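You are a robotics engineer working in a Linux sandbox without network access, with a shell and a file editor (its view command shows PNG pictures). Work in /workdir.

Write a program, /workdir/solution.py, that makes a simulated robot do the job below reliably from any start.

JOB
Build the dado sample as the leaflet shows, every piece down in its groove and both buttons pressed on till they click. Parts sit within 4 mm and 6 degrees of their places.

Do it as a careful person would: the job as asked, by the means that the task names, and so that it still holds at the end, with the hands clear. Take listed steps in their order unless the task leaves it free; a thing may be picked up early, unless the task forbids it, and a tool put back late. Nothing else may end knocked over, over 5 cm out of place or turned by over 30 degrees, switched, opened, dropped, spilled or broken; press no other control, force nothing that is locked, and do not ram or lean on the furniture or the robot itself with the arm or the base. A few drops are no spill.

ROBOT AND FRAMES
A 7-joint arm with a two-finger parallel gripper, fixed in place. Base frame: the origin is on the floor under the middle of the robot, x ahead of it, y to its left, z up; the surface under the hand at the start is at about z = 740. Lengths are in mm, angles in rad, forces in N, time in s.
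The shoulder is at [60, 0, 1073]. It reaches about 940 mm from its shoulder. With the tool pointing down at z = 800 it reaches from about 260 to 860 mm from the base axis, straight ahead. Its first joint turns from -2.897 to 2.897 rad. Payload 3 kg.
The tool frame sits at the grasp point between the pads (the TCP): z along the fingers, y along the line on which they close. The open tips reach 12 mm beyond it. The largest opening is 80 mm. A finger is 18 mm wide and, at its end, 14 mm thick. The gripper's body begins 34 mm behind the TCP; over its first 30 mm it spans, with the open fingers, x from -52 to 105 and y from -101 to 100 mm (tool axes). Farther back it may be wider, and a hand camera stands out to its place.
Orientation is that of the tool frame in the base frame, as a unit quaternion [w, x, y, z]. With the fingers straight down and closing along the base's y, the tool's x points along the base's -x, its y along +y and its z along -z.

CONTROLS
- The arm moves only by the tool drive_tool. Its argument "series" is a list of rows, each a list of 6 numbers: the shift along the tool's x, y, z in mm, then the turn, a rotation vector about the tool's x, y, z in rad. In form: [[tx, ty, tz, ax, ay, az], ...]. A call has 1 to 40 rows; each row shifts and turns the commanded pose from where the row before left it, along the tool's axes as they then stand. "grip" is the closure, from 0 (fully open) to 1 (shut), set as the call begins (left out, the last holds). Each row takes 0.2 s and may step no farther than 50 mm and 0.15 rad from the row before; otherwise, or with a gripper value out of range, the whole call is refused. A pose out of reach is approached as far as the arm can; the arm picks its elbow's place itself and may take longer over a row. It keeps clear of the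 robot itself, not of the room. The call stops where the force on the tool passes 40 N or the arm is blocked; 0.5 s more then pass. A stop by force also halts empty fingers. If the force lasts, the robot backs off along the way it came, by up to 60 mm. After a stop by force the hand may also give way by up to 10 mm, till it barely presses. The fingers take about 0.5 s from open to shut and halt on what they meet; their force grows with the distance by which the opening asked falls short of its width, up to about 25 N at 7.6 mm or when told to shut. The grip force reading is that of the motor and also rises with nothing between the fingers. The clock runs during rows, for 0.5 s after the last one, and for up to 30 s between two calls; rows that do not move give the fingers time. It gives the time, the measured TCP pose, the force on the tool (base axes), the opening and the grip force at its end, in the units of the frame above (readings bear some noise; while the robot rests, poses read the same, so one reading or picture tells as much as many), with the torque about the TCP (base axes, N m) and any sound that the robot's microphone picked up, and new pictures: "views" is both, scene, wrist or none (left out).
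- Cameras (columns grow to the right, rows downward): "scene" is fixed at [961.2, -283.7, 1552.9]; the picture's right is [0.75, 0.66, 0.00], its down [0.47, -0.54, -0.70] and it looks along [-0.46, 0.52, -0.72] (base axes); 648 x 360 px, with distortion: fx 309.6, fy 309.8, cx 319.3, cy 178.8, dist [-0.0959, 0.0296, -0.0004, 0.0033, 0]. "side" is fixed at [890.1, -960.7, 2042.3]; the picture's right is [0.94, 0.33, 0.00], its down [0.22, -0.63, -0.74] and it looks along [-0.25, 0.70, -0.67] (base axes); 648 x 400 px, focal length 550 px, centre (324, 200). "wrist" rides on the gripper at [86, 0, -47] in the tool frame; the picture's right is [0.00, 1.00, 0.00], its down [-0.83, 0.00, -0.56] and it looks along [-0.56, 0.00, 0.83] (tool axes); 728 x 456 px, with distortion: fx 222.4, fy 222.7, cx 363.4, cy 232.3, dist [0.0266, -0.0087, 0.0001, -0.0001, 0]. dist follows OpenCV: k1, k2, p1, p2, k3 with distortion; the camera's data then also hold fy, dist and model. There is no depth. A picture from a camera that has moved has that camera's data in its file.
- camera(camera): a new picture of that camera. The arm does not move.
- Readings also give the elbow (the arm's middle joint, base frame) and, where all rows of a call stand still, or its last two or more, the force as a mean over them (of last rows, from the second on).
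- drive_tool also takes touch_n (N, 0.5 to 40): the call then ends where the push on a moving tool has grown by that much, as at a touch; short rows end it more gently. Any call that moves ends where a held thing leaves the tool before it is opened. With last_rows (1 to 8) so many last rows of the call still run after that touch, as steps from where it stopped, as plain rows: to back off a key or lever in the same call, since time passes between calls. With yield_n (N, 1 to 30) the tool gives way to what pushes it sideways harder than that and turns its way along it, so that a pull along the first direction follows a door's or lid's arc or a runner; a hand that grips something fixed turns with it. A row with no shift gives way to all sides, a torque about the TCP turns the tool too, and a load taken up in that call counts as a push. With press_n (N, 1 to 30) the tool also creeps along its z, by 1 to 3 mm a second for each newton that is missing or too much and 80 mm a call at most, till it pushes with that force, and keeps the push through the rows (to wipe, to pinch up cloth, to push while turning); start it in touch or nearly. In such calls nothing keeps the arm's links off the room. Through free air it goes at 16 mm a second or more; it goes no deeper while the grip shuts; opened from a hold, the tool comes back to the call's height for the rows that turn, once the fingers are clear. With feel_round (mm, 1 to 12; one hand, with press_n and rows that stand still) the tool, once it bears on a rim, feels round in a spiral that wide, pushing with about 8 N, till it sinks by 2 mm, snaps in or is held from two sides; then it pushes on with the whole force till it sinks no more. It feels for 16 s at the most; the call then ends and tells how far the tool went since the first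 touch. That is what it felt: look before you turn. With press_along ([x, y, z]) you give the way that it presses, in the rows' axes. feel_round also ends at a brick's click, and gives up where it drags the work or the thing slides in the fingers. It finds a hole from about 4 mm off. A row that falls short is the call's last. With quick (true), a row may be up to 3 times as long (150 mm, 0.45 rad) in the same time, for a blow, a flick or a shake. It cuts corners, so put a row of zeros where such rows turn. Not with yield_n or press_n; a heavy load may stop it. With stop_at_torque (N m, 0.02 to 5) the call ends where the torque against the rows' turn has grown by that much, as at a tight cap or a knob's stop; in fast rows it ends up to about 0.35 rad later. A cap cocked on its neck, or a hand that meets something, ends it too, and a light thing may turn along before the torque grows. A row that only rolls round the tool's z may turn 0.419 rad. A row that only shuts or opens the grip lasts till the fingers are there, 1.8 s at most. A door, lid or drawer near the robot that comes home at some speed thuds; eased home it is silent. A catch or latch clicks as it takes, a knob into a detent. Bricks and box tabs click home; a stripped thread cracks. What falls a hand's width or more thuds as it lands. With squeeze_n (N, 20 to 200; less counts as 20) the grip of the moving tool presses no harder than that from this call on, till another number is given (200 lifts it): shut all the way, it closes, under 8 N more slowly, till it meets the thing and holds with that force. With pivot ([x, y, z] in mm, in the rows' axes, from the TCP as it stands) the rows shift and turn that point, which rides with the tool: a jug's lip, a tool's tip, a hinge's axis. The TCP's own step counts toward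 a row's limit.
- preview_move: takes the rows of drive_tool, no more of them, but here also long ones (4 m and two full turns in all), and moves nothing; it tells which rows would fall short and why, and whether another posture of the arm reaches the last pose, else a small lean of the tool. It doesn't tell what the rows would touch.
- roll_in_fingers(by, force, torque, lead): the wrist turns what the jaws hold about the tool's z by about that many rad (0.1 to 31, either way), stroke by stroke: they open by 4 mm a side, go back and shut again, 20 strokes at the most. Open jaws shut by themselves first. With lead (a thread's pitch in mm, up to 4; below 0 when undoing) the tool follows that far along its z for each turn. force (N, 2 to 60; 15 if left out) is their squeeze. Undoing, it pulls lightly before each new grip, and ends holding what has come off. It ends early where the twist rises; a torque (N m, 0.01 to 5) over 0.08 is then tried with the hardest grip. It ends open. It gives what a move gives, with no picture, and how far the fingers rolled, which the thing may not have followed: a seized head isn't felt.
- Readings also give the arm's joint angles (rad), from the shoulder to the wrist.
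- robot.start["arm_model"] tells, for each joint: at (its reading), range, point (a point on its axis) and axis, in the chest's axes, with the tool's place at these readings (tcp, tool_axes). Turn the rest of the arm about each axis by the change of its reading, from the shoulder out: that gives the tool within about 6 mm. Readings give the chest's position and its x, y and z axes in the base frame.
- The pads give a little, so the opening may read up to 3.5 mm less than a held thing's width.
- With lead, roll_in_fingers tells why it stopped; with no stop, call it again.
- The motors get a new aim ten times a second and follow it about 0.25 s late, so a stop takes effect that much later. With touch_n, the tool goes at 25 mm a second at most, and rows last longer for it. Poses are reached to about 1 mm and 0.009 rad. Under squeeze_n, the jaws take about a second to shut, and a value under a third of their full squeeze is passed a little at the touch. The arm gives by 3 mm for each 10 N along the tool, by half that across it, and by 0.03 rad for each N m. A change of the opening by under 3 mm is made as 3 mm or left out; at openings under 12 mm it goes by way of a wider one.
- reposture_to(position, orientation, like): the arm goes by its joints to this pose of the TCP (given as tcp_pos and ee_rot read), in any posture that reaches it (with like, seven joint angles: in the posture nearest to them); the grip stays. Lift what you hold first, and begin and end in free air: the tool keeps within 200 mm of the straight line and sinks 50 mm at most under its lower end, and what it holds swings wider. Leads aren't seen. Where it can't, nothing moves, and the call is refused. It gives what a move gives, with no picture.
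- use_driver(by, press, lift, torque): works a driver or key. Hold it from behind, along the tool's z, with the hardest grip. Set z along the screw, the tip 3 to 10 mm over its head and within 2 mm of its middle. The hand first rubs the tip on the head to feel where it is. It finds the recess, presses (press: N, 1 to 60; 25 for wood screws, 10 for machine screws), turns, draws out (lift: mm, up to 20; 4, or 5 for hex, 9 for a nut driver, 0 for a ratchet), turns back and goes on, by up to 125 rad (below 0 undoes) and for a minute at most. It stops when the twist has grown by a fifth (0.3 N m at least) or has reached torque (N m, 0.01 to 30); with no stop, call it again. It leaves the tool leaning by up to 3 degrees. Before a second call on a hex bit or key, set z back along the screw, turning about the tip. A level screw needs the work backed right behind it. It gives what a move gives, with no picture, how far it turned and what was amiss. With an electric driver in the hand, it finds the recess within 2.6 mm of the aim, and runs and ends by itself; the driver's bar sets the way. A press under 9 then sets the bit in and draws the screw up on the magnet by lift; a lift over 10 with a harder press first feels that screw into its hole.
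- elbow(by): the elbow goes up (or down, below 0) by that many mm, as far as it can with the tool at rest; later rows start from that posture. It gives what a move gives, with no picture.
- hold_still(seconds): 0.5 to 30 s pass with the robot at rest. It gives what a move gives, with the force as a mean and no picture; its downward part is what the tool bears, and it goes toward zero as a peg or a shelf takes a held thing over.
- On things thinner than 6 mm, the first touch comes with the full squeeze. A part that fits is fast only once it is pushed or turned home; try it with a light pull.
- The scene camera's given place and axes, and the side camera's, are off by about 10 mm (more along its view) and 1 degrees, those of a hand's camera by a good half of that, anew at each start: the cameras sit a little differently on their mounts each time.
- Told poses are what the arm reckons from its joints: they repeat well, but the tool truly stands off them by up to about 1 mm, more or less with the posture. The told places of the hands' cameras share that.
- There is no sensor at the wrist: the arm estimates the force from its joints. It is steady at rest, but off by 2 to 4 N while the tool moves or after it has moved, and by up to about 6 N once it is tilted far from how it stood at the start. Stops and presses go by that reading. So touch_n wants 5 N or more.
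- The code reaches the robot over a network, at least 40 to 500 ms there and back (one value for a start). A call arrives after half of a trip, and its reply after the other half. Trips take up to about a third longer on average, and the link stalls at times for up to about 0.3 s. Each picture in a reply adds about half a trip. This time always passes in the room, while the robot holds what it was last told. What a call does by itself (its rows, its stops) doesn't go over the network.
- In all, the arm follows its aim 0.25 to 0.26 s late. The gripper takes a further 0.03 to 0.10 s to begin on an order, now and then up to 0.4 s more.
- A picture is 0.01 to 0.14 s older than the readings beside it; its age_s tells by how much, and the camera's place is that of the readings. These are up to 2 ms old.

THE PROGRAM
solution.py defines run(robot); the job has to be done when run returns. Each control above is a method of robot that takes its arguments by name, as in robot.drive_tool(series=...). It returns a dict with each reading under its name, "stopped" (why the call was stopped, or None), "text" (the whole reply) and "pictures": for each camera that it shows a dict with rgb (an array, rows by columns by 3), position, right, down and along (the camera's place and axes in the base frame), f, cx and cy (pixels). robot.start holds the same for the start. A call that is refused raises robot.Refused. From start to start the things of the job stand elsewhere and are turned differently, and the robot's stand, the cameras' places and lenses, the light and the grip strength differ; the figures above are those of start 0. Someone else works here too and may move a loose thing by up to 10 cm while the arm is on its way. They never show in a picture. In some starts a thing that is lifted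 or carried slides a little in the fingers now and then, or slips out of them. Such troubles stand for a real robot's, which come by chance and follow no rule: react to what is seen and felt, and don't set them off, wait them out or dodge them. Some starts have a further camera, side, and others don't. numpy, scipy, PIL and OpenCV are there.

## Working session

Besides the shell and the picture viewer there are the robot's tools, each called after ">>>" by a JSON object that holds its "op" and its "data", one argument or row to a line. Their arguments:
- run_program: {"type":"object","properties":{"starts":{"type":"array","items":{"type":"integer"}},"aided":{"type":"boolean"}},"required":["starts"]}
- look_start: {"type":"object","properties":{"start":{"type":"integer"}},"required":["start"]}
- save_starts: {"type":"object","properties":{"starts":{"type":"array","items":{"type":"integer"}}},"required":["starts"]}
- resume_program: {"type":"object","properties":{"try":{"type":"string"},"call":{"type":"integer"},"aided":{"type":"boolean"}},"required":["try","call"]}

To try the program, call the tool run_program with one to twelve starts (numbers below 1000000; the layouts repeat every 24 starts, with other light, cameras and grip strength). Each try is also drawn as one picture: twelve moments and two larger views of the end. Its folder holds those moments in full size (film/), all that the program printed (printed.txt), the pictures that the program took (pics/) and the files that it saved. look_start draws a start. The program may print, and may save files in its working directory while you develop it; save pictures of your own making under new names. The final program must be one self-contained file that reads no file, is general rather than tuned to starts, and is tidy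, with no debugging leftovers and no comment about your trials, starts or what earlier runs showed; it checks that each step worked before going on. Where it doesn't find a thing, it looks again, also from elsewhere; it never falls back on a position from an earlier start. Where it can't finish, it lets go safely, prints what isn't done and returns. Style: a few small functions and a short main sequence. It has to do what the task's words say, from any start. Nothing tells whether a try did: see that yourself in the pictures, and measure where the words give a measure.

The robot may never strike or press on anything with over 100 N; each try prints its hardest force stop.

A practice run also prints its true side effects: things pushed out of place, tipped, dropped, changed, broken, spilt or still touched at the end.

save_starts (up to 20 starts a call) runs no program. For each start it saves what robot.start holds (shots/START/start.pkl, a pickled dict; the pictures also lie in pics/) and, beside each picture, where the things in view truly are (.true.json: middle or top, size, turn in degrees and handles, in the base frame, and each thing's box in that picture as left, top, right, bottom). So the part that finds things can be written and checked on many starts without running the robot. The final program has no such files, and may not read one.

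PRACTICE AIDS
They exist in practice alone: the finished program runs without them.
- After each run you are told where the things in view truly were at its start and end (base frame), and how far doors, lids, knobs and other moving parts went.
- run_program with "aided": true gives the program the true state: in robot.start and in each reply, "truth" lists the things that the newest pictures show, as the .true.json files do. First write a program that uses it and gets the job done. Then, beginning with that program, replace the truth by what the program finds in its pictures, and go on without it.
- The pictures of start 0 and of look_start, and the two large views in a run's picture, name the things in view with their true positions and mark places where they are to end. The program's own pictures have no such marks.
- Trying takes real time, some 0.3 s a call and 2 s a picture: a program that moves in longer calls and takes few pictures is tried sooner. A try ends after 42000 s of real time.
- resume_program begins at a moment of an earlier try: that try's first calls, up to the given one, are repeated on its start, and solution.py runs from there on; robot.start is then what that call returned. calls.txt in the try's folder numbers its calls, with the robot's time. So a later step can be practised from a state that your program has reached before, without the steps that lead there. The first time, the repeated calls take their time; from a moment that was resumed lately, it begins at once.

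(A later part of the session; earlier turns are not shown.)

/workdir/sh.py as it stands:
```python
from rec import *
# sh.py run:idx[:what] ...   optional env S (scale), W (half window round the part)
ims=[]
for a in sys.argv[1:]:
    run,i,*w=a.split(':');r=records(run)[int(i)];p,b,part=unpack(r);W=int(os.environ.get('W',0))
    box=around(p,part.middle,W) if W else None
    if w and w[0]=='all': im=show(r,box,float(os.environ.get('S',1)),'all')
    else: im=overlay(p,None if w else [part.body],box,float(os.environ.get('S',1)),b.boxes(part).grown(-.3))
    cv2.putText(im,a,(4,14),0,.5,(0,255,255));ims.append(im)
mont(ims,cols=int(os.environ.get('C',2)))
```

>>> {"op": "run_program", "data": {
  "starts": [39,41,44,50,51,53,56,58,59,64,70,71]
}}

```text
start 39: the program ran to its end; ended at 1745 s after 1090 calls; force stops 0; side effects: none; picture: runs/039_start39/film.png
truly, at the start (base frame, mm): beadboard middle [286.0, 520.0, 813.0], turned -45.0 degrees; beadboard middle [329.0, 562.0, 813.0], turned -45.0 degrees; beadboard middle [371.0, 604.0, 813.0], turned -45.0 degrees; beadboard middle [414.0, 647.0, 813.0], turned -45.0 degrees; fluted post middle [213.0, 701.0, 829.0], turned -108.0 degrees; plinth block middle [497.0, 660.0, 783.0], turned 170.0 degrees; beadboard middle [661.0, 145.0, 813.0], turned -45.0 degrees; beadboard middle [704.0, 187.0, 813.0], turned -45.0 degrees; beadboard middle [746.0, 230.0, 813.0], turned -45.0 degrees; beadboard middle [788.0, 272.0, 813.0], turned -45.0 degrees; fluted post middle [891.0, 100.0, 829.0], turned 33.0 degrees; plinth block middle [941.0, 163.0, 771.0], turned -4.0 degrees; skirting board middle [550.0, 409.0, 776.0], turned -45.0 degrees; shoe moulding middle [519.0, 377.0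, 761.0], turned -45.0 degrees; grooved top rail middle [485.0, 344.0, 766.0], turned -45.0 degrees; chair rail middle [443.0, 302.0, 761.0], turned -45.0 degrees
truly, at the end (base frame, mm): beadboard middle [576.0, 513.0, 831.0], turned -45.0 degrees; beadboard middle [551.0, 538.0, 831.0], turned -45.0 degrees; beadboard middle [677.0, 411.0, 831.0], turned -44.0 degrees; beadboard middle [526.0, 563.0, 831.0], turned -45.0 degrees; fluted post middle [505.0, 584.0, 849.0], turned 135.0 degrees; plinth block middle [486.0, 565.0, 803.0], turned 135.0 degrees; beadboard middle [627.0, 463.0, 831.0], turned -45.0 degrees; beadboard middle [705.0, 385.0, 831.0], turned -45.0 degrees; beadboard middle [652.0, 437.0, 831.0], turned -45.0 degrees; beadboard middle [601.0, 488.0, 831.0], turned -45.0 degrees; fluted post middle [726.0, 364.0, 849.0], turned -45.0 degrees; plinth block middle [706.0, 344.0, 803.0], turned 135.0 degrees; skirting board middle [604.0, 462.0, 796.0], turned -45.0 degrees; shoe moulding middle [592.0, 449.0, 786.0], turned -45.0 degrees; grooved top rail middle [615.0, 474.0, 896.0], turned -45.0 degrees; chair rail middle [612.0, 470.0, 919.0], turned -45.0 degrees
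The sample is built and both buttons have clicked.

start 41: the program ran to its end; ended at 2085 s after 1460 calls; force stops 0; side effects: none; picture: runs/039_start41/film.png
truly, at the start (base frame, mm): beadboard middle [570.0, 115.0, 813.0], turned -90.0 degrees; beadboard middle [630.0, 115.0, 813.0], turned -90.0 degrees; beadboard middle [690.0, 115.0, 813.0], turned -90.0 degrees; beadboard middle [750.0, 115.0, 813.0], turned -90.0 degrees; fluted post middle [642.0, 248.0, 841.0], turned 37.0 degrees; plinth block middle [787.0, 265.0, 783.0], turned -103.0 degrees; beadboard middle [570.0, -415.0, 813.0], turned -90.0 degrees; beadboard middle [630.0, -415.0, 813.0], turned -90.0 degrees; beadboard middle [690.0, -415.0, 813.0], turned -90.0 degrees; beadboard middle [750.0, -415.0, 813.0], turned -90.0 degrees; fluted post middle [563.0, -702.0, 758.0], turned 18.0 degrees; plinth block middle [523.0, -526.0, 783.0], turned 139.0 degrees; skirting board middle [678.0, -150.0, 776.0], turned -90.0 degrees; shoe moulding middle [634.0, -150.0, 761.0], turned -90.0 degrees; grooved top rail middle [586.0, -150.0, 766.0], turned -90.0 degrees; chair rail middle [527.0, -150.0, 761.0], turned -90.0 degrees
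truly, at the end (base frame, mm): beadboard middle [770.0, -95.0, 831.0], turned -90.0 degrees; beadboard middle [770.0, -59.0, 831.0], turned -90.0 degrees; beadboard middle [770.0, -201.0, 831.0], turned -90.0 degrees; beadboard middle [770.0, -23.0, 831.0], turned -90.0 degrees; fluted post middle [770.0, 6.0, 849.0], turned 90.0 degrees; plinth block middle [743.0, 6.0, 803.0], turned -90.0 degrees; beadboard middle [770.0, -237.0, 831.0], turned -90.0 degrees; beadboard middle [770.0, -166.0, 831.0], turned -90.0 degrees; beadboard middle [770.0, -275.0, 831.0], turned -90.0 degrees; beadboard middle [770.0, -130.0, 831.0], turned -90.0 degrees; fluted post middle [770.0, -306.0, 849.0], turned 90.0 degrees; plinth block middle [743.0, -306.0, 803.0], turned -90.0 degrees; skirting board middle [754.0, -151.0, 796.0], turned -90.0 degrees; shoe moulding middle [736.0, -151.0, 786.0], turned -90.0 degrees; grooved top rail middle [770.0, -149.0, 896.0], turned -90.0 degrees; chair rail middle [765.0, -150.0, 919.0], turned -90.0 degrees
Trying again: the plinth block has slid too far in the fingers
Trying again: stopped in row 8: the held thing left the tool; the commanded pose is now the measured one
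Trying again: the held thing left the tool; the commanded pose is now the measured one
Trying again: the beadboard doesn't come up
The sample is built and both buttons have clicked.

start 44: the program ran to its end; ended at 1289 s after 859 calls; force stops 0; side effects: none; picture: runs/039_start44/film.png
truly, at the start (base frame, mm): beadboard middle [145.0, 520.0, 813.0], turned -45.0 degrees; beadboard middle [188.0, 562.0, 813.0], turned -45.0 degrees; beadboard middle [230.0, 605.0, 813.0], turned -45.0 degrees; beadboard middle [272.0, 647.0, 813.0], turned -45.0 degrees; fluted post middle [52.0, 581.0, 841.0], turned -45.0 degrees; plinth block middle [199.0, 456.0, 783.0], turned -27.0 degrees; beadboard middle [520.0, 145.0, 813.0], turned -45.0 degrees; beadboard middle [562.0, 187.0, 813.0], turned -45.0 degrees; beadboard middle [605.0, 230.0, 813.0], turned -45.0 degrees; beadboard middle [647.0, 272.0, 813.0], turned -45.0 degrees; fluted post middle [647.0, 455.0, 829.0], turned 98.0 degrees; plinth block middle [553.0, 64.0, 783.0], turned -4.0 degrees; skirting board middle [409.0, 409.0, 776.0], turned -45.0 degrees; shoe moulding middle [378.0, 378.0, 761.0], turned -45.0 degrees; grooved top rail middle [344.0, 344.0, 766.0], turned -45.0 degrees; chair rail middle [319.0, 266.0, 761.0], turned 131.0 degrees
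truly, at the end (base frame, mm): beadboard middle [435.0, 513.0, 831.0], turned -45.0 degrees; beadboard middle [385.0, 563.0, 831.0], turned -45.0 degrees; fluted post middle [584.0, 363.0, 849.0], turned 135.0 degrees; plinth block middle [344.0, 565.0, 803.0], turned 135.0 degrees; beadboard middle [511.0, 437.0, 831.0], turned -46.0 degrees; beadboard middle [485.0, 462.0, 831.0], turned -45.0 degrees; beadboard middle [537.0, 411.0, 831.0], turned -46.0 degrees; beadboard middle [460.0, 487.0, 831.0], turned -45.0 degrees; fluted post middle [364.0, 584.0, 849.0], turned -45.0 degrees; plinth block middle [565.0, 344.0, 803.0], turned -45.0 degrees; skirting board middle [462.0, 462.0, 796.0], turned -45.0 degrees; shoe moulding middle [451.0, 449.0, 786.0], turned -45.0 degrees; grooved top rail middle [473.0, 474.0, 896.0], turned -45.0 degrees; chair rail middle [470.0, 470.0, 919.0], turned -45.0 degrees; wooden button middle [364.0, 584.0, 938.0], turned 11.0 degrees; wooden button middle [584.0, 363.0, 938.0], turned 80.0 degrees
The sample is built and both buttons have clicked.

start 50: the program ran to its end; ended at 1648 s after 977 calls; force stops 0; side effects: none; picture: runs/039_start50/film.png
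truly, at the start (base frame, mm): beadboard middle [216.0, 449.0, 813.0], turned -45.0 degrees; beadboard middle [258.0, 491.0, 813.0], turned -45.0 degrees; beadboard middle [301.0, 534.0, 813.0], turned -45.0 degrees; beadboard middle [343.0, 576.0, 813.0], turned -45.0 degrees; fluted post middle [291.0, 727.0, 841.0], turned 168.0 degrees; plinth block middle [150.0, 519.0, 783.0], turned -44.0 degrees; beadboard middle [590.0, 74.0, 813.0], turned -45.0 degrees; beadboard middle [633.0, 117.0, 813.0], turned -45.0 degrees; beadboard middle [675.0, 159.0, 813.0], turned -45.0 degrees; beadboard middle [718.0, 201.0, 813.0], turned -45.0 degrees; fluted post middle [871.0, 133.0, 841.0], turned -128.0 degrees; plinth block middle [655.0, -47.0, 783.0], turned 105.0 degrees; skirting board middle [479.0, 338.0, 776.0], turned -45.0 degrees; shoe moulding middle [448.0, 307.0, 761.0], turned -45.0 degrees; grooved top rail middle [414.0, 273.0, 766.0], turned -45.0 degrees; chair rail middle [373.0, 231.0, 761.0], turned -45.0 degrees
truly, at the end (base frame, mm): beadboard middle [506.0, 443.0, 831.0], turned -45.0 degrees; beadboard middle [480.0, 468.0, 831.0], turned -45.0 degrees; beadboard middle [607.0, 341.0, 831.0], turned -45.0 degrees; beadboard middle [455.0, 493.0, 831.0], turned -45.0 degrees; fluted post middle [434.0, 513.0, 849.0], turned 135.0 degrees; plinth block middle [415.0, 494.0, 803.0], turned 135.0 degrees; beadboard middle [581.0, 367.0, 831.0], turned -45.0 degrees; beadboard middle [556.0, 392.0, 831.0], turned -45.0 degrees; beadboard middle [634.0, 314.0, 831.0], turned -45.0 degrees; beadboard middle [531.0, 417.0, 831.0], turned -45.0 degrees; fluted post middle [655.0, 293.0, 849.0], turned 135.0 degrees; plinth block middle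 [636.0, 274.0, 803.0], turned -45.0 degrees; skirting board middle [533.0, 392.0, 796.0], turned -45.0 degrees; shoe moulding middle [522.0, 379.0, 786.0], turned -45.0 degrees; grooved top rail middle [544.0, 404.0, 896.0], turned -45.0 degrees; chair rail middle [541.0, 400.0, 919.0], turned -45.0 degrees
The sample is built and both buttons have clicked.

start 51: the program ran to its end; ended at 2055 s after 1217 calls; force stops 0; side effects: none; picture: runs/039_start51/film.png
truly, at the start (base frame, mm): beadboard middle [216.0, 449.0, 813.0], turned -45.0 degrees; beadboard middle [258.0, 491.0, 813.0], turned -45.0 degrees; beadboard middle [301.0, 534.0, 813.0], turned -45.0 degrees; beadboard middle [343.0, 576.0, 813.0], turned -45.0 degrees; fluted post middle [151.0, 504.0, 841.0], turned 94.0 degrees; plinth block middle [402.0, 624.0, 783.0], turned -144.0 degrees; beadboard middle [590.0, 74.0, 813.0], turned -45.0 degrees; beadboard middle [633.0, 117.0, 813.0], turned -45.0 degrees; beadboard middle [675.0, 159.0, 813.0], turned -45.0 degrees; beadboard middle [718.0, 201.0, 813.0], turned -45.0 degrees; fluted post middle [791.0, 200.0, 841.0], turned 27.0 degrees; plinth block middle [584.0, 172.0, 783.0], turned 33.0 degrees; skirting board middle [479.0, 338.0, 776.0], turned -45.0 degrees; shoe moulding middle [448.0, 307.0, 761.0], turned -45.0 degrees; grooved top rail middle [414.0, 273.0, 766.0], turned -45.0 degrees; chair rail middle [373.0, 231.0, 761.0], turned -45.0 degrees
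truly, at the end (base frame, mm): beadboard middle [506.0, 442.0, 831.0], turned -45.0 degrees; beadboard middle [480.0, 467.0, 831.0], turned -45.0 degrees; beadboard middle [608.0, 339.0, 831.0], turned -45.0 degrees; beadboard middle [455.0, 493.0, 831.0], turned -45.0 degrees; fluted post middle [435.0, 513.0, 849.0], turned -45.0 degrees; plinth block middle [415.0, 494.0, 803.0], turned 135.0 degrees; beadboard middle [581.0, 366.0, 831.0], turned -45.0 degrees; beadboard middle [556.0, 392.0, 831.0], turned -46.0 degrees; beadboard middle [634.0, 314.0, 831.0], turned -45.0 degrees; beadboard middle [531.0, 417.0, 831.0], turned -45.0 degrees; fluted post middle [655.0, 293.0, 849.0], turned 135.0 degrees; plinth block middle [636.0, 273.0, 803.0], turned 135.0 degrees; skirting board middle [534.0, 391.0, 796.0], turned -45.0 degrees; shoe moulding middle [522.0, 379.0, 786.0], turned -45.0 degrees; grooved top rail middle [544.0, 403.0, 896.0], turned -45.0 degrees; chair rail middle [541.0, 400.0, 919.0], turned -45.0 degrees
Trying again: the skirting board doesn't come up
Trying again: stopped in row 6: the held thing left the tool; the commanded pose is now the measured one
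The sample is built and both buttons have clicked.

start 53: the program ran to its end; ended at 1409 s after 954 calls; force stops 0; side effects: none; picture: runs/039_start53/film.png
truly, at the start (base frame, mm): beadboard middle [322.0, 484.0, 813.0], turned -45.0 degrees; beadboard middle [364.0, 527.0, 813.0], turned -45.0 degrees; beadboard middle [407.0, 569.0, 813.0], turned -45.0 degrees; beadboard middle [449.0, 612.0, 813.0], turned -45.0 degrees; fluted post middle [380.0, 619.0, 841.0], turned -38.0 degrees; plinth block middle [195.0, 628.0, 771.0], turned 73.0 degrees; beadboard middle [697.0, 109.0, 813.0], turned -45.0 degrees; beadboard middle [739.0, 152.0, 813.0], turned -45.0 degrees; beadboard middle [781.0, 194.0, 813.0], turned -45.0 degrees; beadboard middle [824.0, 237.0, 813.0], turned -45.0 degrees; fluted post middle [897.0, 90.0, 841.0], turned -146.0 degrees; plinth block middle [609.0, 54.0, 771.0], turned 7.0 degrees; skirting board middle [586.0, 373.0, 776.0], turned -45.0 degrees; shoe moulding middle [566.0, 319.0, 761.0], turned -43.0 degrees; grooved top rail middle [520.0, 308.0, 766.0], turned -45.0 degrees; chair rail middle [479.0, 266.0, 761.0], turned -45.0 degrees
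truly, at the end (base frame, mm): beadboard middle [612.0, 477.0, 831.0], turned -46.0 degrees; beadboard middle [587.0, 503.0, 831.0], turned -45.0 degrees; beadboard middle [714.0, 376.0, 831.0], turned -46.0 degrees; beadboard middle [561.0, 528.0, 831.0], turned -45.0 degrees; fluted post middle [541.0, 549.0, 849.0], turned -45.0 degrees; plinth block middle [522.0, 529.0, 803.0], turned -45.0 degrees; beadboard middle [688.0, 401.0, 831.0], turned -45.0 degrees; beadboard middle [662.0, 427.0, 831.0], turned -45.0 degrees; beadboard middle [740.0, 349.0, 831.0], turned -45.0 degrees; beadboard middle [637.0, 452.0, 831.0], turned -46.0 degrees; fluted post middle [761.0, 328.0, 849.0], turned 135.0 degrees; plinth block middle [742.0, 308.0, 803.0], turned -45.0 degrees; skirting board middle [639.0, 427.0, 796.0], turned -45.0 degrees; shoe moulding middle [628.0, 414.0, 786.0], turned -45.0 degrees; grooved top rail middle [651.0, 437.0, 896.0], turned -45.0 degrees; chair rail middle [647.0, 436.0, 919.0], turned -45.0 degrees
Trying again: the held thing left the tool; the commanded pose is now the measured one
The sample is built and both buttons have clicked.

start 56: the program ran to its end; ended at 1887 s after 1096 calls; force stops 0; side effects: none; picture: runs/039_start56/film.png
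truly, at the start (base frame, mm): beadboard middle [428.0, 378.0, 813.0], turned -45.0 degrees; beadboard middle [470.0, 421.0, 813.0], turned -45.0 degrees; beadboard middle [513.0, 463.0, 813.0], turned -45.0 degrees; beadboard middle [555.0, 506.0, 813.0], turned -45.0 degrees; fluted post middle [344.0, 486.0, 841.0], turned 46.0 degrees; plinth block middle [396.0, 327.0, 783.0], turned 87.0 degrees; beadboard middle [803.0, 4.0, 813.0], turned -45.0 degrees; beadboard middle [845.0, 46.0, 813.0], turned -45.0 degrees; beadboard middle [887.0, 88.0, 813.0], turned -45.0 degrees; beadboard middle [930.0, 131.0, 813.0], turned -45.0 degrees; fluted post middle [959.0, -37.0, 841.0], turned 161.0 degrees; plinth block middle [762.0, 71.0, 783.0], turned -106.0 degrees; skirting board middle [692.0, 267.0, 776.0], turned -45.0 degrees; shoe moulding middle [660.0, 236.0, 761.0], turned -45.0 degrees; grooved top rail middle [626.0, 202.0, 766.0], turned -45.0 degrees; chair rail middle [614.0, 129.0, 761.0], turned 134.0 degrees
truly, at the end (base frame, mm): beadboard middle [793.0, 296.0, 831.0], turned -46.0 degrees; beadboard middle [692.0, 397.0, 831.0], turned -45.0 degrees; beadboard middle [844.0, 244.0, 831.0], turned -45.0 degrees; beadboard middle [667.0, 422.0, 831.0], turned -45.0 degrees; fluted post middle [646.0, 443.0, 849.0], turned -45.0 degrees; plinth block middle [627.0, 424.0, 803.0], turned 135.0 degrees; beadboard middle [768.0, 322.0, 831.0], turned -45.0 degrees; beadboard middle [819.0, 270.0, 831.0], turned -45.0 degrees; beadboard middle [717.0, 372.0, 831.0], turned -45.0 degrees; beadboard middle [743.0, 347.0, 831.0], turned -45.0 degrees; fluted post middle [867.0, 222.0, 849.0], turned 135.0 degrees; plinth block middle [848.0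, 203.0, 803.0], turned 135.0 degrees; skirting board middle [745.0, 321.0, 796.0], turned -45.0 degrees; shoe moulding middle [733.0, 309.0, 786.0], turned -45.0 degrees; grooved top rail middle [757.0, 333.0, 896.0], turned 135.0 degrees; chair rail middle [753.0, 329.0, 919.0], turned -45.0 degrees
Trying again: the beadboard doesn't come up
The sample is built and both buttons have clicked.

start 58: the program ran to its end; ended at 1667 s after 1067 calls; force stops 0; side effects: none; picture: runs/039_start58/film.png
truly, at the start (base frame, mm): beadboard middle [145.0, 520.0, 813.0], turned -45.0 degrees; beadboard middle [188.0, 562.0, 813.0], turned -45.0 degrees; beadboard middle [230.0, 605.0, 813.0], turned -45.0 degrees; beadboard middle [272.0, 647.0, 813.0], turned -45.0 degrees; fluted post middle [168.0, 759.0, 841.0], turned 6.0 degrees; plinth block middle [54.0, 725.0, 748.0], turned 61.0 degrees; beadboard middle [520.0, 145.0, 813.0], turned -45.0 degrees; beadboard middle [562.0, 187.0, 813.0], turned -45.0 degrees; beadboard middle [605.0, 230.0, 813.0], turned -45.0 degrees; beadboard middle [647.0, 272.0, 813.0], turned -45.0 degrees; fluted post middle [576.0, 53.0, 841.0], turned -76.0 degrees; plinth block middle [724.0, 375.0, 748.0], turned 95.0 degrees; skirting board middle [409.0, 409.0, 776.0], turned -45.0 degrees; shoe moulding middle [378.0, 378.0, 761.0], turned -45.0 degrees; grooved top rail middle [344.0, 344.0, 766.0], turned -45.0 degrees; chair rail middle [235.0, 324.0, 758.0], turned -51.0 degrees
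truly, at the end (base frame, mm): beadboard middle [433.0, 515.0, 831.0], turned -45.0 degrees; beadboard middle [409.0, 541.0, 831.0], turned -45.0 degrees; beadboard middle [561.0, 386.0, 831.0], turned -45.0 degrees; beadboard middle [383.0, 566.0, 831.0], turned -45.0 degrees; fluted post middle [363.0, 587.0, 849.0], turned -45.0 degrees; plinth block middle [563.0, 346.0, 803.0], turned -45.0 degrees; beadboard middle [509.0, 439.0, 831.0], turned -45.0 degrees; beadboard middle [484.0, 465.0, 831.0], turned -45.0 degrees; beadboard middle [535.0, 412.0, 831.0], turned -45.0 degrees; beadboard middle [459.0, 490.0, 831.0], turned -45.0 degrees; fluted post middle [582.0, 365.0, 849.0], turned 135.0 degrees; plinth block middle [343.0, 567.0, 803.0], turned 135.0 degrees; skirting board middle [462.0, 464.0, 796.0], turned -45.0 degrees; shoe moulding middle [449.0, 452.0, 786.0], turned -45.0 degrees; grooved top rail middle [472.0, 476.0, 896.0], turned 135.0 degrees; chair rail middle [469.0, 473.0, 919.0], turned -45.0 degrees
Trying again: the beadboard doesn't come up
Trying again: the held thing left the tool; the commanded pose is now the measured one
The sample is built and both buttons have clicked.

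start 59: the program ran to its end; ended at 1931 s after 1255 calls; force stops 1, the hardest at 50 N; side effects: none; picture: runs/039_start59/film.png
truly, at the start (base frame, mm): beadboard middle [286.0, 378.0, 813.0], turned -45.0 degrees; beadboard middle [329.0, 421.0, 813.0], turned -45.0 degrees; beadboard middle [371.0, 463.0, 813.0], turned -45.0 degrees; beadboard middle [414.0, 505.0, 813.0], turned -45.0 degrees; fluted post middle [103.0, 581.0, 758.0], turned -43.0 degrees; plinth block middle [163.0, 422.0, 783.0], turned -139.0 degrees; beadboard middle [661.0, 3.0, 813.0], turned -45.0 degrees; beadboard middle [704.0, 46.0, 813.0], turned -45.0 degrees; beadboard middle [746.0, 88.0, 813.0], turned -45.0 degrees; beadboard middle [788.0, 131.0, 813.0], turned -45.0 degrees; fluted post middle [963.0, 51.0, 829.0], turned 7.0 degrees; plinth block middle [760.0, 324.0, 771.0], turned 81.0 degrees; skirting board middle [550.0, 267.0, 776.0], turned -45.0 degrees; shoe moulding middle [519.0, 236.0, 761.0], turned -45.0 degrees; grooved top rail middle [485.0, 202.0, 766.0], turned -45.0 degrees; chair rail middle [391.0, 186.0, 761.0], turned 131.0 degrees
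truly, at the end (base frame, mm): beadboard middle [286.0, 378.0, 813.0], turned -45.0 degrees; beadboard middle [329.0, 421.0, 813.0], turned -45.0 degrees; beadboard middle [371.0, 463.0, 813.0], turned -45.0 degrees; beadboard middle [553.0, 83.0, 813.0], turned 135.0 degrees; fluted post middle [103.0, 581.0, 758.0], turned -43.0 degrees; plinth block middle [389.0, 554.0, 783.0], turned 45.0 degrees; beadboard middle [661.0, 3.0, 813.0], turned -45.0 degrees; beadboard middle [624.0, 304.0, 802.0], turned -138.0 degrees; beadboard middle [451.0, 367.0, 813.0], turned -135.0 degrees; beadboard middle [638.0, 135.0, 813.0], turned -135.0 degrees; fluted post middle [963.0, 51.0, 829.0], turned 7.0 degrees; plinth block middle [457.0, 180.0, 783.0], turned -45.0 degrees; skirting board middle [552.0, 266.0, 776.0], turned -45.0 degrees; shoe moulding middle [248.0, 537.0, 761.0], turned 45.0 degrees; grooved top rail middle [485.0, 202.0, 766.0], turned -45.0 degrees; chair rail middle [391.0, 186.0, 761.0], turned 131.0 degrees
Going on: a chair rail isn't to be found
Trying again: the beadboard doesn't get down to its rest
Trying again: the beadboard doesn't get down to its rest
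Trying again: the beadboard doesn't get down to its rest
Trying again: the shoe moulding has slid too far in the fingers
Trying again: the shoe moulding has slid too far in the fingers
Trying again: the shoe moulding doesn't come up
Trying again: the shoe moulding has slid too far in the fingers
Trying again: the shoe moulding has slid too far in the fingers
Trying again: the shoe moulding has slid too far in the fingers
Trying again: the shoe moulding has slid too far in the fingers
Trying again: the held thing left the tool; the commanded pose is now the measured one
Trying again: the shoe moulding has slid too far in the fingers
Giving up, as the shoe moulding can't be fitted. Not fitted: shoe moulding, skirting board, post, post, plinth block, plinth block, beadboard, beadboard, beadboard, beadboard, beadboard, beadboard, beadboard, beadboard, top rail, chair rail, button, button
Traceback (most recent call last):
  File "solution.py", line 1883, in run
    builder.fit(*to_do[0])
    ~~~~~~~~~~~^^^^^^^^^^^
  File "solution.py", line 1873, in fit
    raise Trouble(f"the {kind.name} can't be fitted")
<run_path>.Trouble: the shoe moulding can't be fitted

start 64: the program ran to its end; ended at 1842 s after 1193 calls; force stops 0; side effects: none; picture: runs/039_start64/film.png
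truly, at the start (base frame, mm): beadboard middle [216.0, 449.0, 813.0], turned -45.0 degrees; beadboard middle [258.0, 491.0, 813.0], turned -45.0 degrees; beadboard middle [301.0, 534.0, 813.0], turned -45.0 degrees; beadboard middle [343.0, 576.0, 813.0], turned -45.0 degrees; fluted post middle [307.0, 716.0, 841.0], turned 53.0 degrees; plinth block middle [141.0, 490.0, 783.0], turned 90.0 degrees; beadboard middle [590.0, 74.0, 813.0], turned -45.0 degrees; beadboard middle [633.0, 117.0, 813.0], turned -45.0 degrees; beadboard middle [675.0, 159.0, 813.0], turned -45.0 degrees; beadboard middle [718.0, 201.0, 813.0], turned -45.0 degrees; fluted post middle [873.0, 322.0, 758.0], turned -41.0 degrees; plinth block middle [764.0, 121.0, 783.0], turned -91.0 degrees; skirting board middle [479.0, 338.0, 776.0], turned -45.0 degrees; shoe moulding middle [448.0, 307.0, 761.0], turned -45.0 degrees; grooved top rail middle [414.0, 273.0, 766.0], turned -45.0 degrees; chair rail middle [373.0, 231.0, 761.0], turned -45.0 degrees
truly, at the end (base frame, mm): beadboard middle [505.0, 442.0, 831.0], turned -45.0 degrees; beadboard middle [480.0, 467.0, 831.0], turned -45.0 degrees; beadboard middle [607.0, 341.0, 831.0], turned -46.0 degrees; beadboard middle [455.0, 493.0, 831.0], turned -45.0 degrees; fluted post middle [434.0, 513.0, 849.0], turned -45.0 degrees; plinth block middle [415.0, 494.0, 803.0], turned -45.0 degrees; beadboard middle [581.0, 367.0, 831.0], turned -44.0 degrees; beadboard middle [556.0, 392.0, 831.0], turned -45.0 degrees; beadboard middle [634.0, 314.0, 831.0], turned -45.0 degrees; beadboard middle [531.0, 417.0, 831.0], turned -45.0 degrees; fluted post middle [655.0, 292.0, 849.0], turned 135.0 degrees; plinth block middle [636.0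, 274.0, 803.0], turned 135.0 degrees; skirting board middle [533.0, 391.0, 796.0], turned -45.0 degrees; shoe moulding middle [522.0, 379.0, 786.0], turned -45.0 degrees; grooved top rail middle [544.0, 403.0, 896.0], turned -45.0 degrees; chair rail middle [541.0, 400.0, 919.0], turned -45.0 degrees
Trying again: stopped in row 8: the held thing left the tool; the commanded pose is now the measured one
Trying again: the chair rail doesn't come up
The sample is built and both buttons have clicked.

start 70: the program ran to its end; ended at 2283 s after 1578 calls; force stops 0; side effects: none; picture: runs/039_start70/film.png
truly, at the start (base frame, mm): beadboard middle [357.0, 378.0, 813.0], turned -45.0 degrees; beadboard middle [400.0, 421.0, 813.0], turned -45.0 degrees; beadboard middle [442.0, 463.0, 813.0], turned -45.0 degrees; beadboard middle [484.0, 506.0, 813.0], turned -45.0 degrees; fluted post middle [245.0, 416.0, 841.0], turned -19.0 degrees; plinth block middle [272.0, 462.0, 783.0], turned 124.0 degrees; beadboard middle [732.0, 4.0, 813.0], turned -45.0 degrees; beadboard middle [774.0, 46.0, 813.0], turned -45.0 degrees; beadboard middle [817.0, 88.0, 813.0], turned -45.0 degrees; beadboard middle [859.0, 131.0, 813.0], turned -45.0 degrees; fluted post middle [808.0, 327.0, 829.0], turned -62.0 degrees; plinth block middle [883.0, -118.0, 771.0], turned 166.0 degrees; skirting board middle [621.0, 267.0, 776.0], turned -45.0 degrees; shoe moulding middle [590.0, 236.0, 761.0], turned -45.0 degrees; grooved top rail middle [556.0, 202.0, 766.0], turned -45.0 degrees; chair rail middle [514.0, 161.0, 761.0], turned -45.0 degrees
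truly, at the end (base frame, mm): beadboard middle [722.0, 296.0, 831.0], turned -45.0 degrees; beadboard middle [647.0, 372.0, 831.0], turned -45.0 degrees; beadboard middle [776.0, 243.0, 831.0], turned -45.0 degrees; beadboard middle [596.0, 422.0, 831.0], turned -45.0 degrees; fluted post middle [796.0, 222.0, 849.0], turned -45.0 degrees; plinth block middle [556.0, 424.0, 803.0], turned -45.0 degrees; beadboard middle [622.0, 397.0, 831.0], turned -45.0 degrees; beadboard middle [697.0, 321.0, 831.0], turned -45.0 degrees; beadboard middle [748.0, 270.0, 831.0], turned -45.0 degrees; beadboard middle [672.0, 347.0, 831.0], turned -45.0 degrees; fluted post middle [576.0, 443.0, 849.0], turned 135.0 degrees; plinth block middle [777.0, 203.0, 803.0], turned 135.0 degrees; skirting board middle [674.0, 321.0, 796.0], turned -45.0 degrees; shoe moulding middle [662.0, 309.0, 786.0], turned -45.0 degrees; grooved top rail middle [686.0, 333.0, 896.0], turned 135.0 degrees; chair rail middle [683.0, 329.0, 919.0], turned -45.0 degrees
Trying again: stopped in row 6: the held thing left the tool; the commanded pose is now the measured one
Trying again: the held thing left the tool; the commanded pose is now the measured one
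Trying again: the held thing left the tool; the commanded pose is now the measured one
Trying again: the held thing left the tool; the commanded pose is now the measured one
The sample is built and both buttons have clicked.

start 71: the program ran to its end; ended at 1370 s after 926 calls; force stops 0; side effects: none; picture: runs/039_start71/film.png
truly, at the start (base frame, mm): beadboard middle [286.0, 449.0, 813.0], turned -45.0 degrees; beadboard middle [329.0, 491.0, 813.0], turned -45.0 degrees; beadboard middle [371.0, 534.0, 813.0], turned -45.0 degrees; beadboard middle [414.0, 576.0, 813.0], turned -45.0 degrees; fluted post middle [285.0, 640.0, 841.0], turned -111.0 degrees; plinth block middle [257.0, 493.0, 783.0], turned -30.0 degrees; beadboard middle [661.0, 74.0, 813.0], turned -45.0 degrees; beadboard middle [704.0, 117.0, 813.0], turned -45.0 degrees; beadboard middle [746.0, 159.0, 813.0], turned -45.0 degrees; beadboard middle [788.0, 201.0, 813.0], turned -45.0 degrees; fluted post middle [854.0, 249.0, 841.0], turned 32.0 degrees; plinth block middle [730.0, 18.0, 783.0], turned -176.0 degrees; skirting board middle [550.0, 338.0, 776.0], turned -45.0 degrees; shoe moulding middle [519.0, 307.0, 761.0], turned -45.0 degrees; grooved top rail middle [485.0, 273.0, 766.0], turned -45.0 degrees; chair rail middle [443.0, 231.0, 761.0], turned -45.0 degrees
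truly, at the end (base frame, mm): beadboard middle [551.0, 468.0, 831.0], turned -45.0 degrees; beadboard middle [626.0, 392.0, 831.0], turned -45.0 degrees; beadboard middle [677.0, 341.0, 831.0], turned -45.0 degrees; beadboard middle [526.0, 493.0, 831.0], turned -45.0 degrees; fluted post middle [505.0, 514.0, 849.0], turned 135.0 degrees; plinth block middle [486.0, 494.0, 803.0], turned 136.0 degrees; beadboard middle [651.0, 367.0, 831.0], turned -45.0 degrees; beadboard middle [601.0, 417.0, 831.0], turned -45.0 degrees; beadboard middle [704.0, 315.0, 831.0], turned -45.0 degrees; beadboard middle [576.0, 442.0, 831.0], turned -45.0 degrees; fluted post middle [726.0, 293.0, 849.0], turned -45.0 degrees; plinth block middle [706.0, 274.0, 803.0], turned 134.0 degrees; skirting board middle [604.0, 391.0, 796.0], turned -45.0 degrees; shoe moulding middle [593.0, 379.0, 786.0], turned -45.0 degrees; grooved top rail middle [615.0, 404.0, 896.0], turned -45.0 degrees; chair rail middle [612.0, 399.0, 919.0], turned -45.0 degrees
The sample is built and both buttons have clicked.
```

```bash
cd /workdir
cut -c1-190 runs/039_start59/log.txt | head -75
```

```text
  37   55    kit  7 0.30 [-4.5 -3.7 10.3|1 1 -9] [9.0 -2.1 -0.1|0 1 1]
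  62   55    stock leafl 2.0 @(-332,184,120) tilt 60 yaw -6
  87   55    stock skirt 2.5 @(-7,-266,10) tilt 91 yaw -4
 223   55    stock chair 0.3 @(-50,-100,54) tilt 108 yaw 2
 383   55    stock top r 1.7 @(0,-185,14) tilt 0 yaw 180
 483   55    stock shoe  1.9 @(-0,-135,10) tilt 0 yaw 0
 494   55    stock post 2.6 @(-538,-186,6) tilt 90 yaw -21
 500   55    stock post 2.5 @(445,47,78) tilt 0 yaw -127
 506   55    stock plint 3.0 @(108,97,19) tilt 0 yaw 126
 514   55    stock plint 2.3 @(-383,-256,31) tilt 0 yaw -92
 527   55    stock butto 2.7 @(-282,-295,-3) tilt 180 yaw 48
 536   55    stock butto 2.2 @(308,92,-3) tilt 0 yaw 109
 536   55 #6 survey 
 567  105 #9 locate chair 0.8 @(-50,-98,39) tilt 89 yaw 2 moved 15.1
 620  153    sought chair 0.2 @(-50,-91,23) tilt 90 yaw -1
 645  194 #12 locate chair 0.9 @(50,-99,49) tilt 88 yaw 177 moved 103.6
 717  253    sought chair 0.6 @(-43,-252,38) tilt 90 yaw -6
 743  295 #15 locate chair 0.4 @(-49,-88,23) tilt 90 yaw -0 moved 164.2
 809  343    sought chair 0.8 @(-56,-261,24) tilt 0 yaw -4
 837  387 #18 locate chair 0.6 @(-50,-272,25) tilt 0 yaw 174 moved 12.8
Going on: a chair rail isn't to be found
 866  415 #21 locate top r 1.6 @(-0,-184,14) tilt 0 yaw 180 moved 0.5
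 887  444 #24 locate plint 3.1 @(108,96,19) tilt 0 yaw 127 moved 0.7
 889  444    plan plint lean 0/0 gap 12.0/12.0 at [-0.  0. 55.] w16 @(-4,-220,31) tilt 0 yaw -0
 894  450 #25 hover plint 0.44 0.42 [0.1 0.1 0.0|-0 -0 -1]
 897  456    down plint [0.5 -0.0 -0.7|1 -1 -2] None 36.1
 898  457    grip plint [0.3 -0.1 -0.5|1 7 -2] 15.2 36.4
 911  466 #26 held plint 0.32 [-0.4 -0.0 -0.4|-1 0 0] 0.47/0.33/0.32 0.40/0.18/0.24 0.47/0.22/0.27 10.4 [2.8 0.2 10.9|-0 -238 0] base 0.14 [0.0 -0.0 -0.0|0 0 -0] [-0.2 -0.2 -0.1|-2 -2 1]
 916  472    floor plint [-0.2 -0.6 0.1|0 -3 -4] True
 936  491 #29 locate butto 2.9 @(309,92,-3) tilt 0 yaw 109 moved 0.5
 941  491    plan butto lean 27/27 gap -2.2/4.4 at [ 0. -2. 19.] w22 @(-412,-116,9) tilt 0 yaw 90 BLOCKED by bead,bead,bead
 944  491    plan beadb lean 0/-0 gap 12.0/12.0 at [  0.  -0. 111.] w40 @(-164,-228,61) tilt 0 yaw 30
 950  502 #30 hover beadb 0.34 0.34 [0.2 0.1 -0.1|-0 -1 5]
 954  507    down beadb [-0.4 0.3 -0.4|0 -2 -5] None 60.0
 956  508    grip beadb [-0.3 0.3 -0.4|0 -2 -5] 40.7 35.6
 969  518 #31 held beadb 0.34 [-0.4 -0.1 -0.3|-0 2 0] 0.48/0.39/0.34 0.41/0.11/0.28 0.48/0.38/0.34 3.9 [-0.4 -0.1 -0.3|-0 2 0] base 0.18 [0.0 0.0 0.0|-0 -0 0] [0.2 0.0 -0.1|-1 -0 -2]
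 974  521    floor beadb [0.6 0.1 17.7|1 -0 -3] True
Trying again: the beadboard doesn't get down to its rest
1003  537    plan butto lean 27/27 gap -2.2/4.4 at [ 0. -2. 19.] w22 @(-412,-116,9) tilt 0 yaw 90 BLOCKED by bead,bead
1004  537    plan beadb lean 0/-0 gap 12.0/12.0 at [  0.  -0. 111.] w40 @(-164,-228,61) tilt 0 yaw 30
1011  547 #32 hover beadb 0.37 0.37 [0.0 0.1 -0.0|-0 -1 4]
1014  552    down beadb [-0.1 -0.7 -0.6|0 3 -4] None 61.6
1016  553    grip beadb [0.1 -0.5 -0.5|-4 -3 -4] 40.7 35.5
1029  562 #33 held beadb 0.34 [-0.4 -0.2 -0.1|1 0 -0] 0.49/0.41/0.34 0.42/0.09/0.29 0.48/0.38/0.33 3.9 [-0.1 -0.2 -0.2|1 -2 -0] base 0.14 [0.0 0.0 0.0|-0 -0 0] [0.2 -0.0 -0.0|-3 -0 -1]
1034  566    floor beadb [0.2 0.5 17.7|-4 -1 -0] True
Trying again: the beadboard doesn't get down to its rest
1051  577 #34 held beadb 0.36 [0.6 0.3 -0.1|-0 3 0] 0.53/0.47/0.36 0.45/0.18/0.30 0.54/0.49/0.37 4.3 [1.2 0.3 -0.3|-1 -1 0] base 0.22 [0.0 -0.0 -0.0|0 -0 0] [-0.3 -0.5 0.2|1 -1 0]
1061  584    floor beadb [-0.7 -0.3 0.1|-2 -2 3] True
1066  588    plan butto lean 27/27 gap -2.2/4.4 at [ 0. -2. 19.] w22 @(-412,-116,9) tilt 0 yaw 90 BLOCKED by bead
1068  588    plan beadb lean 0/-0 gap 12.0/12.0 at [  0.  -0. 111.] w40 @(-164,-228,61) tilt 0 yaw 30
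1076  599 #35 hover beadb 0.38 0.38 [0.1 0.1 -0.1|-0 -1 -10]
1081  608    down beadb [0.1 -0.1 0.3|-4 -3 -6] None 61.6
1084  610    grip beadb [0.1 -0.1 0.2|-4 -3 -6] 40.7 35.6
1100  619 #36 held beadb 0.34 [-0.5 -0.1 -0.3|0 1 -0] 0.48/0.34/0.34 0.42/0.08/0.30 0.48/0.35/0.34 3.7 [-0.6 -0.1 -0.2|0 3 -0] base 0.12 [0.0 0.0 0.0|-0 -0 0] [0.3 -0.1 -0.1|-2 0 0]
1107  622    floor beadb [0.5 0.4 17.8|1 -1 4] True
Trying again: the beadboard doesn't get down to its rest
1126  632 #37 held beadb 0.39 [0.2 0.1 -0.0|-1 3 0] 0.59/0.49/0.39 0.50/0.12/0.33 0.59/0.49/0.39 4.0 [0.3 0.1 -0.1|-1 3 0] base 0.26 [0.0 -0.0 0.0|0 -0 0] [-0.3 -0.5 -0.1|-0 -1 -0]
1135  637    floor beadb [-0.2 -0.0 0.0|-3 -1 1] True
1140  641    plan shoe  lean 0/0 gap 3.6/1.5 at [-80.   0.  18.] w14 @(-0,-33,34) tilt 0 yaw -0
1145  648 #38 hover shoe  0.36 0.13 [0.4 -0.3 -0.1|-0 -0 -2]
1159  665 #41 locate shoe  2.3 @(0,-135,10) tilt 0 yaw 0 moved 0.5
1160  665    plan shoe  lean 0/0 gap 3.6/1.5 at [-80.   0.  18.] w14 @(-0,-33,34) tilt 0 yaw -0
1166  676 #42 hover shoe  0.43 0.40 [0.1 -0.5 0.0|0 -0 3]
1169  681    down shoe  [-0.2 0.5 -0.6|1 -0 -0] None 22.4
1171  682    grip shoe  [-0.1 0.4 -0.7|1 -0 -6] 12.9 36.1
1181  689 #43 held shoe  0.16 [-0.3 -0.0 0.1|0 -10 -0] 0.18/0.08/0.16 0.25/0.18/0.19 0.30/0.33/0.23 3.4 [1.0 -0.0 1.5|-0 -152 -0] base 0.28 [0.3 -0.6 -0.0|0 -0 1] [-0.5 -0.8 0.2|0 -3 -0]
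Trying again: the shoe moulding has slid too far in the fingers
1204  707 #44 held shoe  0.38 [0.1 -0.1 1.8|0 -100 1] 0.22/0.04/0.16 0.30/0.20/0.21 0.47/0.56/0.38 3.3 [0.1 -0.1 1.8|0 -100 1] base 0.00 [0.0 -0.0 0.0|0 -0 -0] [-0.1 0.5 0.3|-2 -3 0]
1210  712    floor shoe  [-0.2 0.4 -0.6|3 -3 -2] True
1220  726    base  0.35 [-0.1 -0.7 -0.0|0 0 1]
1224  730    base  0.29 [0.0 0.0 -0.0|0 0 0]
1248  748 #47 locate shoe  2.1 @(-412,-114,11) tilt 171 yaw 90 moved 2.5
1248  748    plan shoe  []
1269  774    shove  7 [7.9 7.9 0. ] [10.6 -0.6 2.0|-6 2 -2] None
1301  801 #50 locate shoe  2.1 @(-413,-105,10) tilt 174 yaw 90 moved 1.1
```

View /workdir/runs/039_start44/film/11_1289s.png

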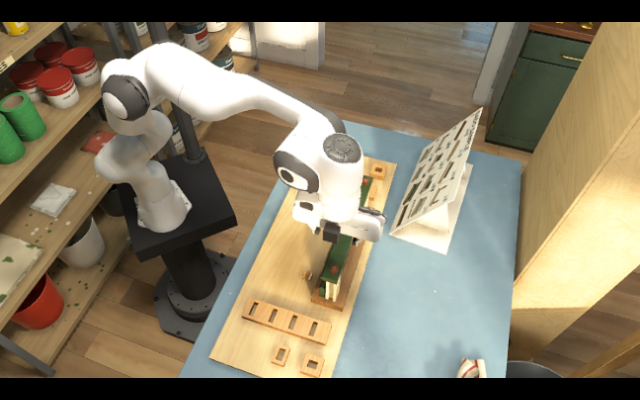

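```bash
cd /workdir && export OMP_NUM_THREADS=1 && n=$(grep "after top" runs/039_start44/log.txt | tail -1 | grep -o "#[0-9]*" | tr -d '#'); S=1 C=2 python sh.py 039_start44:$n:none 039_start59:0:all 039_start59:3:all 039_start59:43:all
```

```text
(no output)
```

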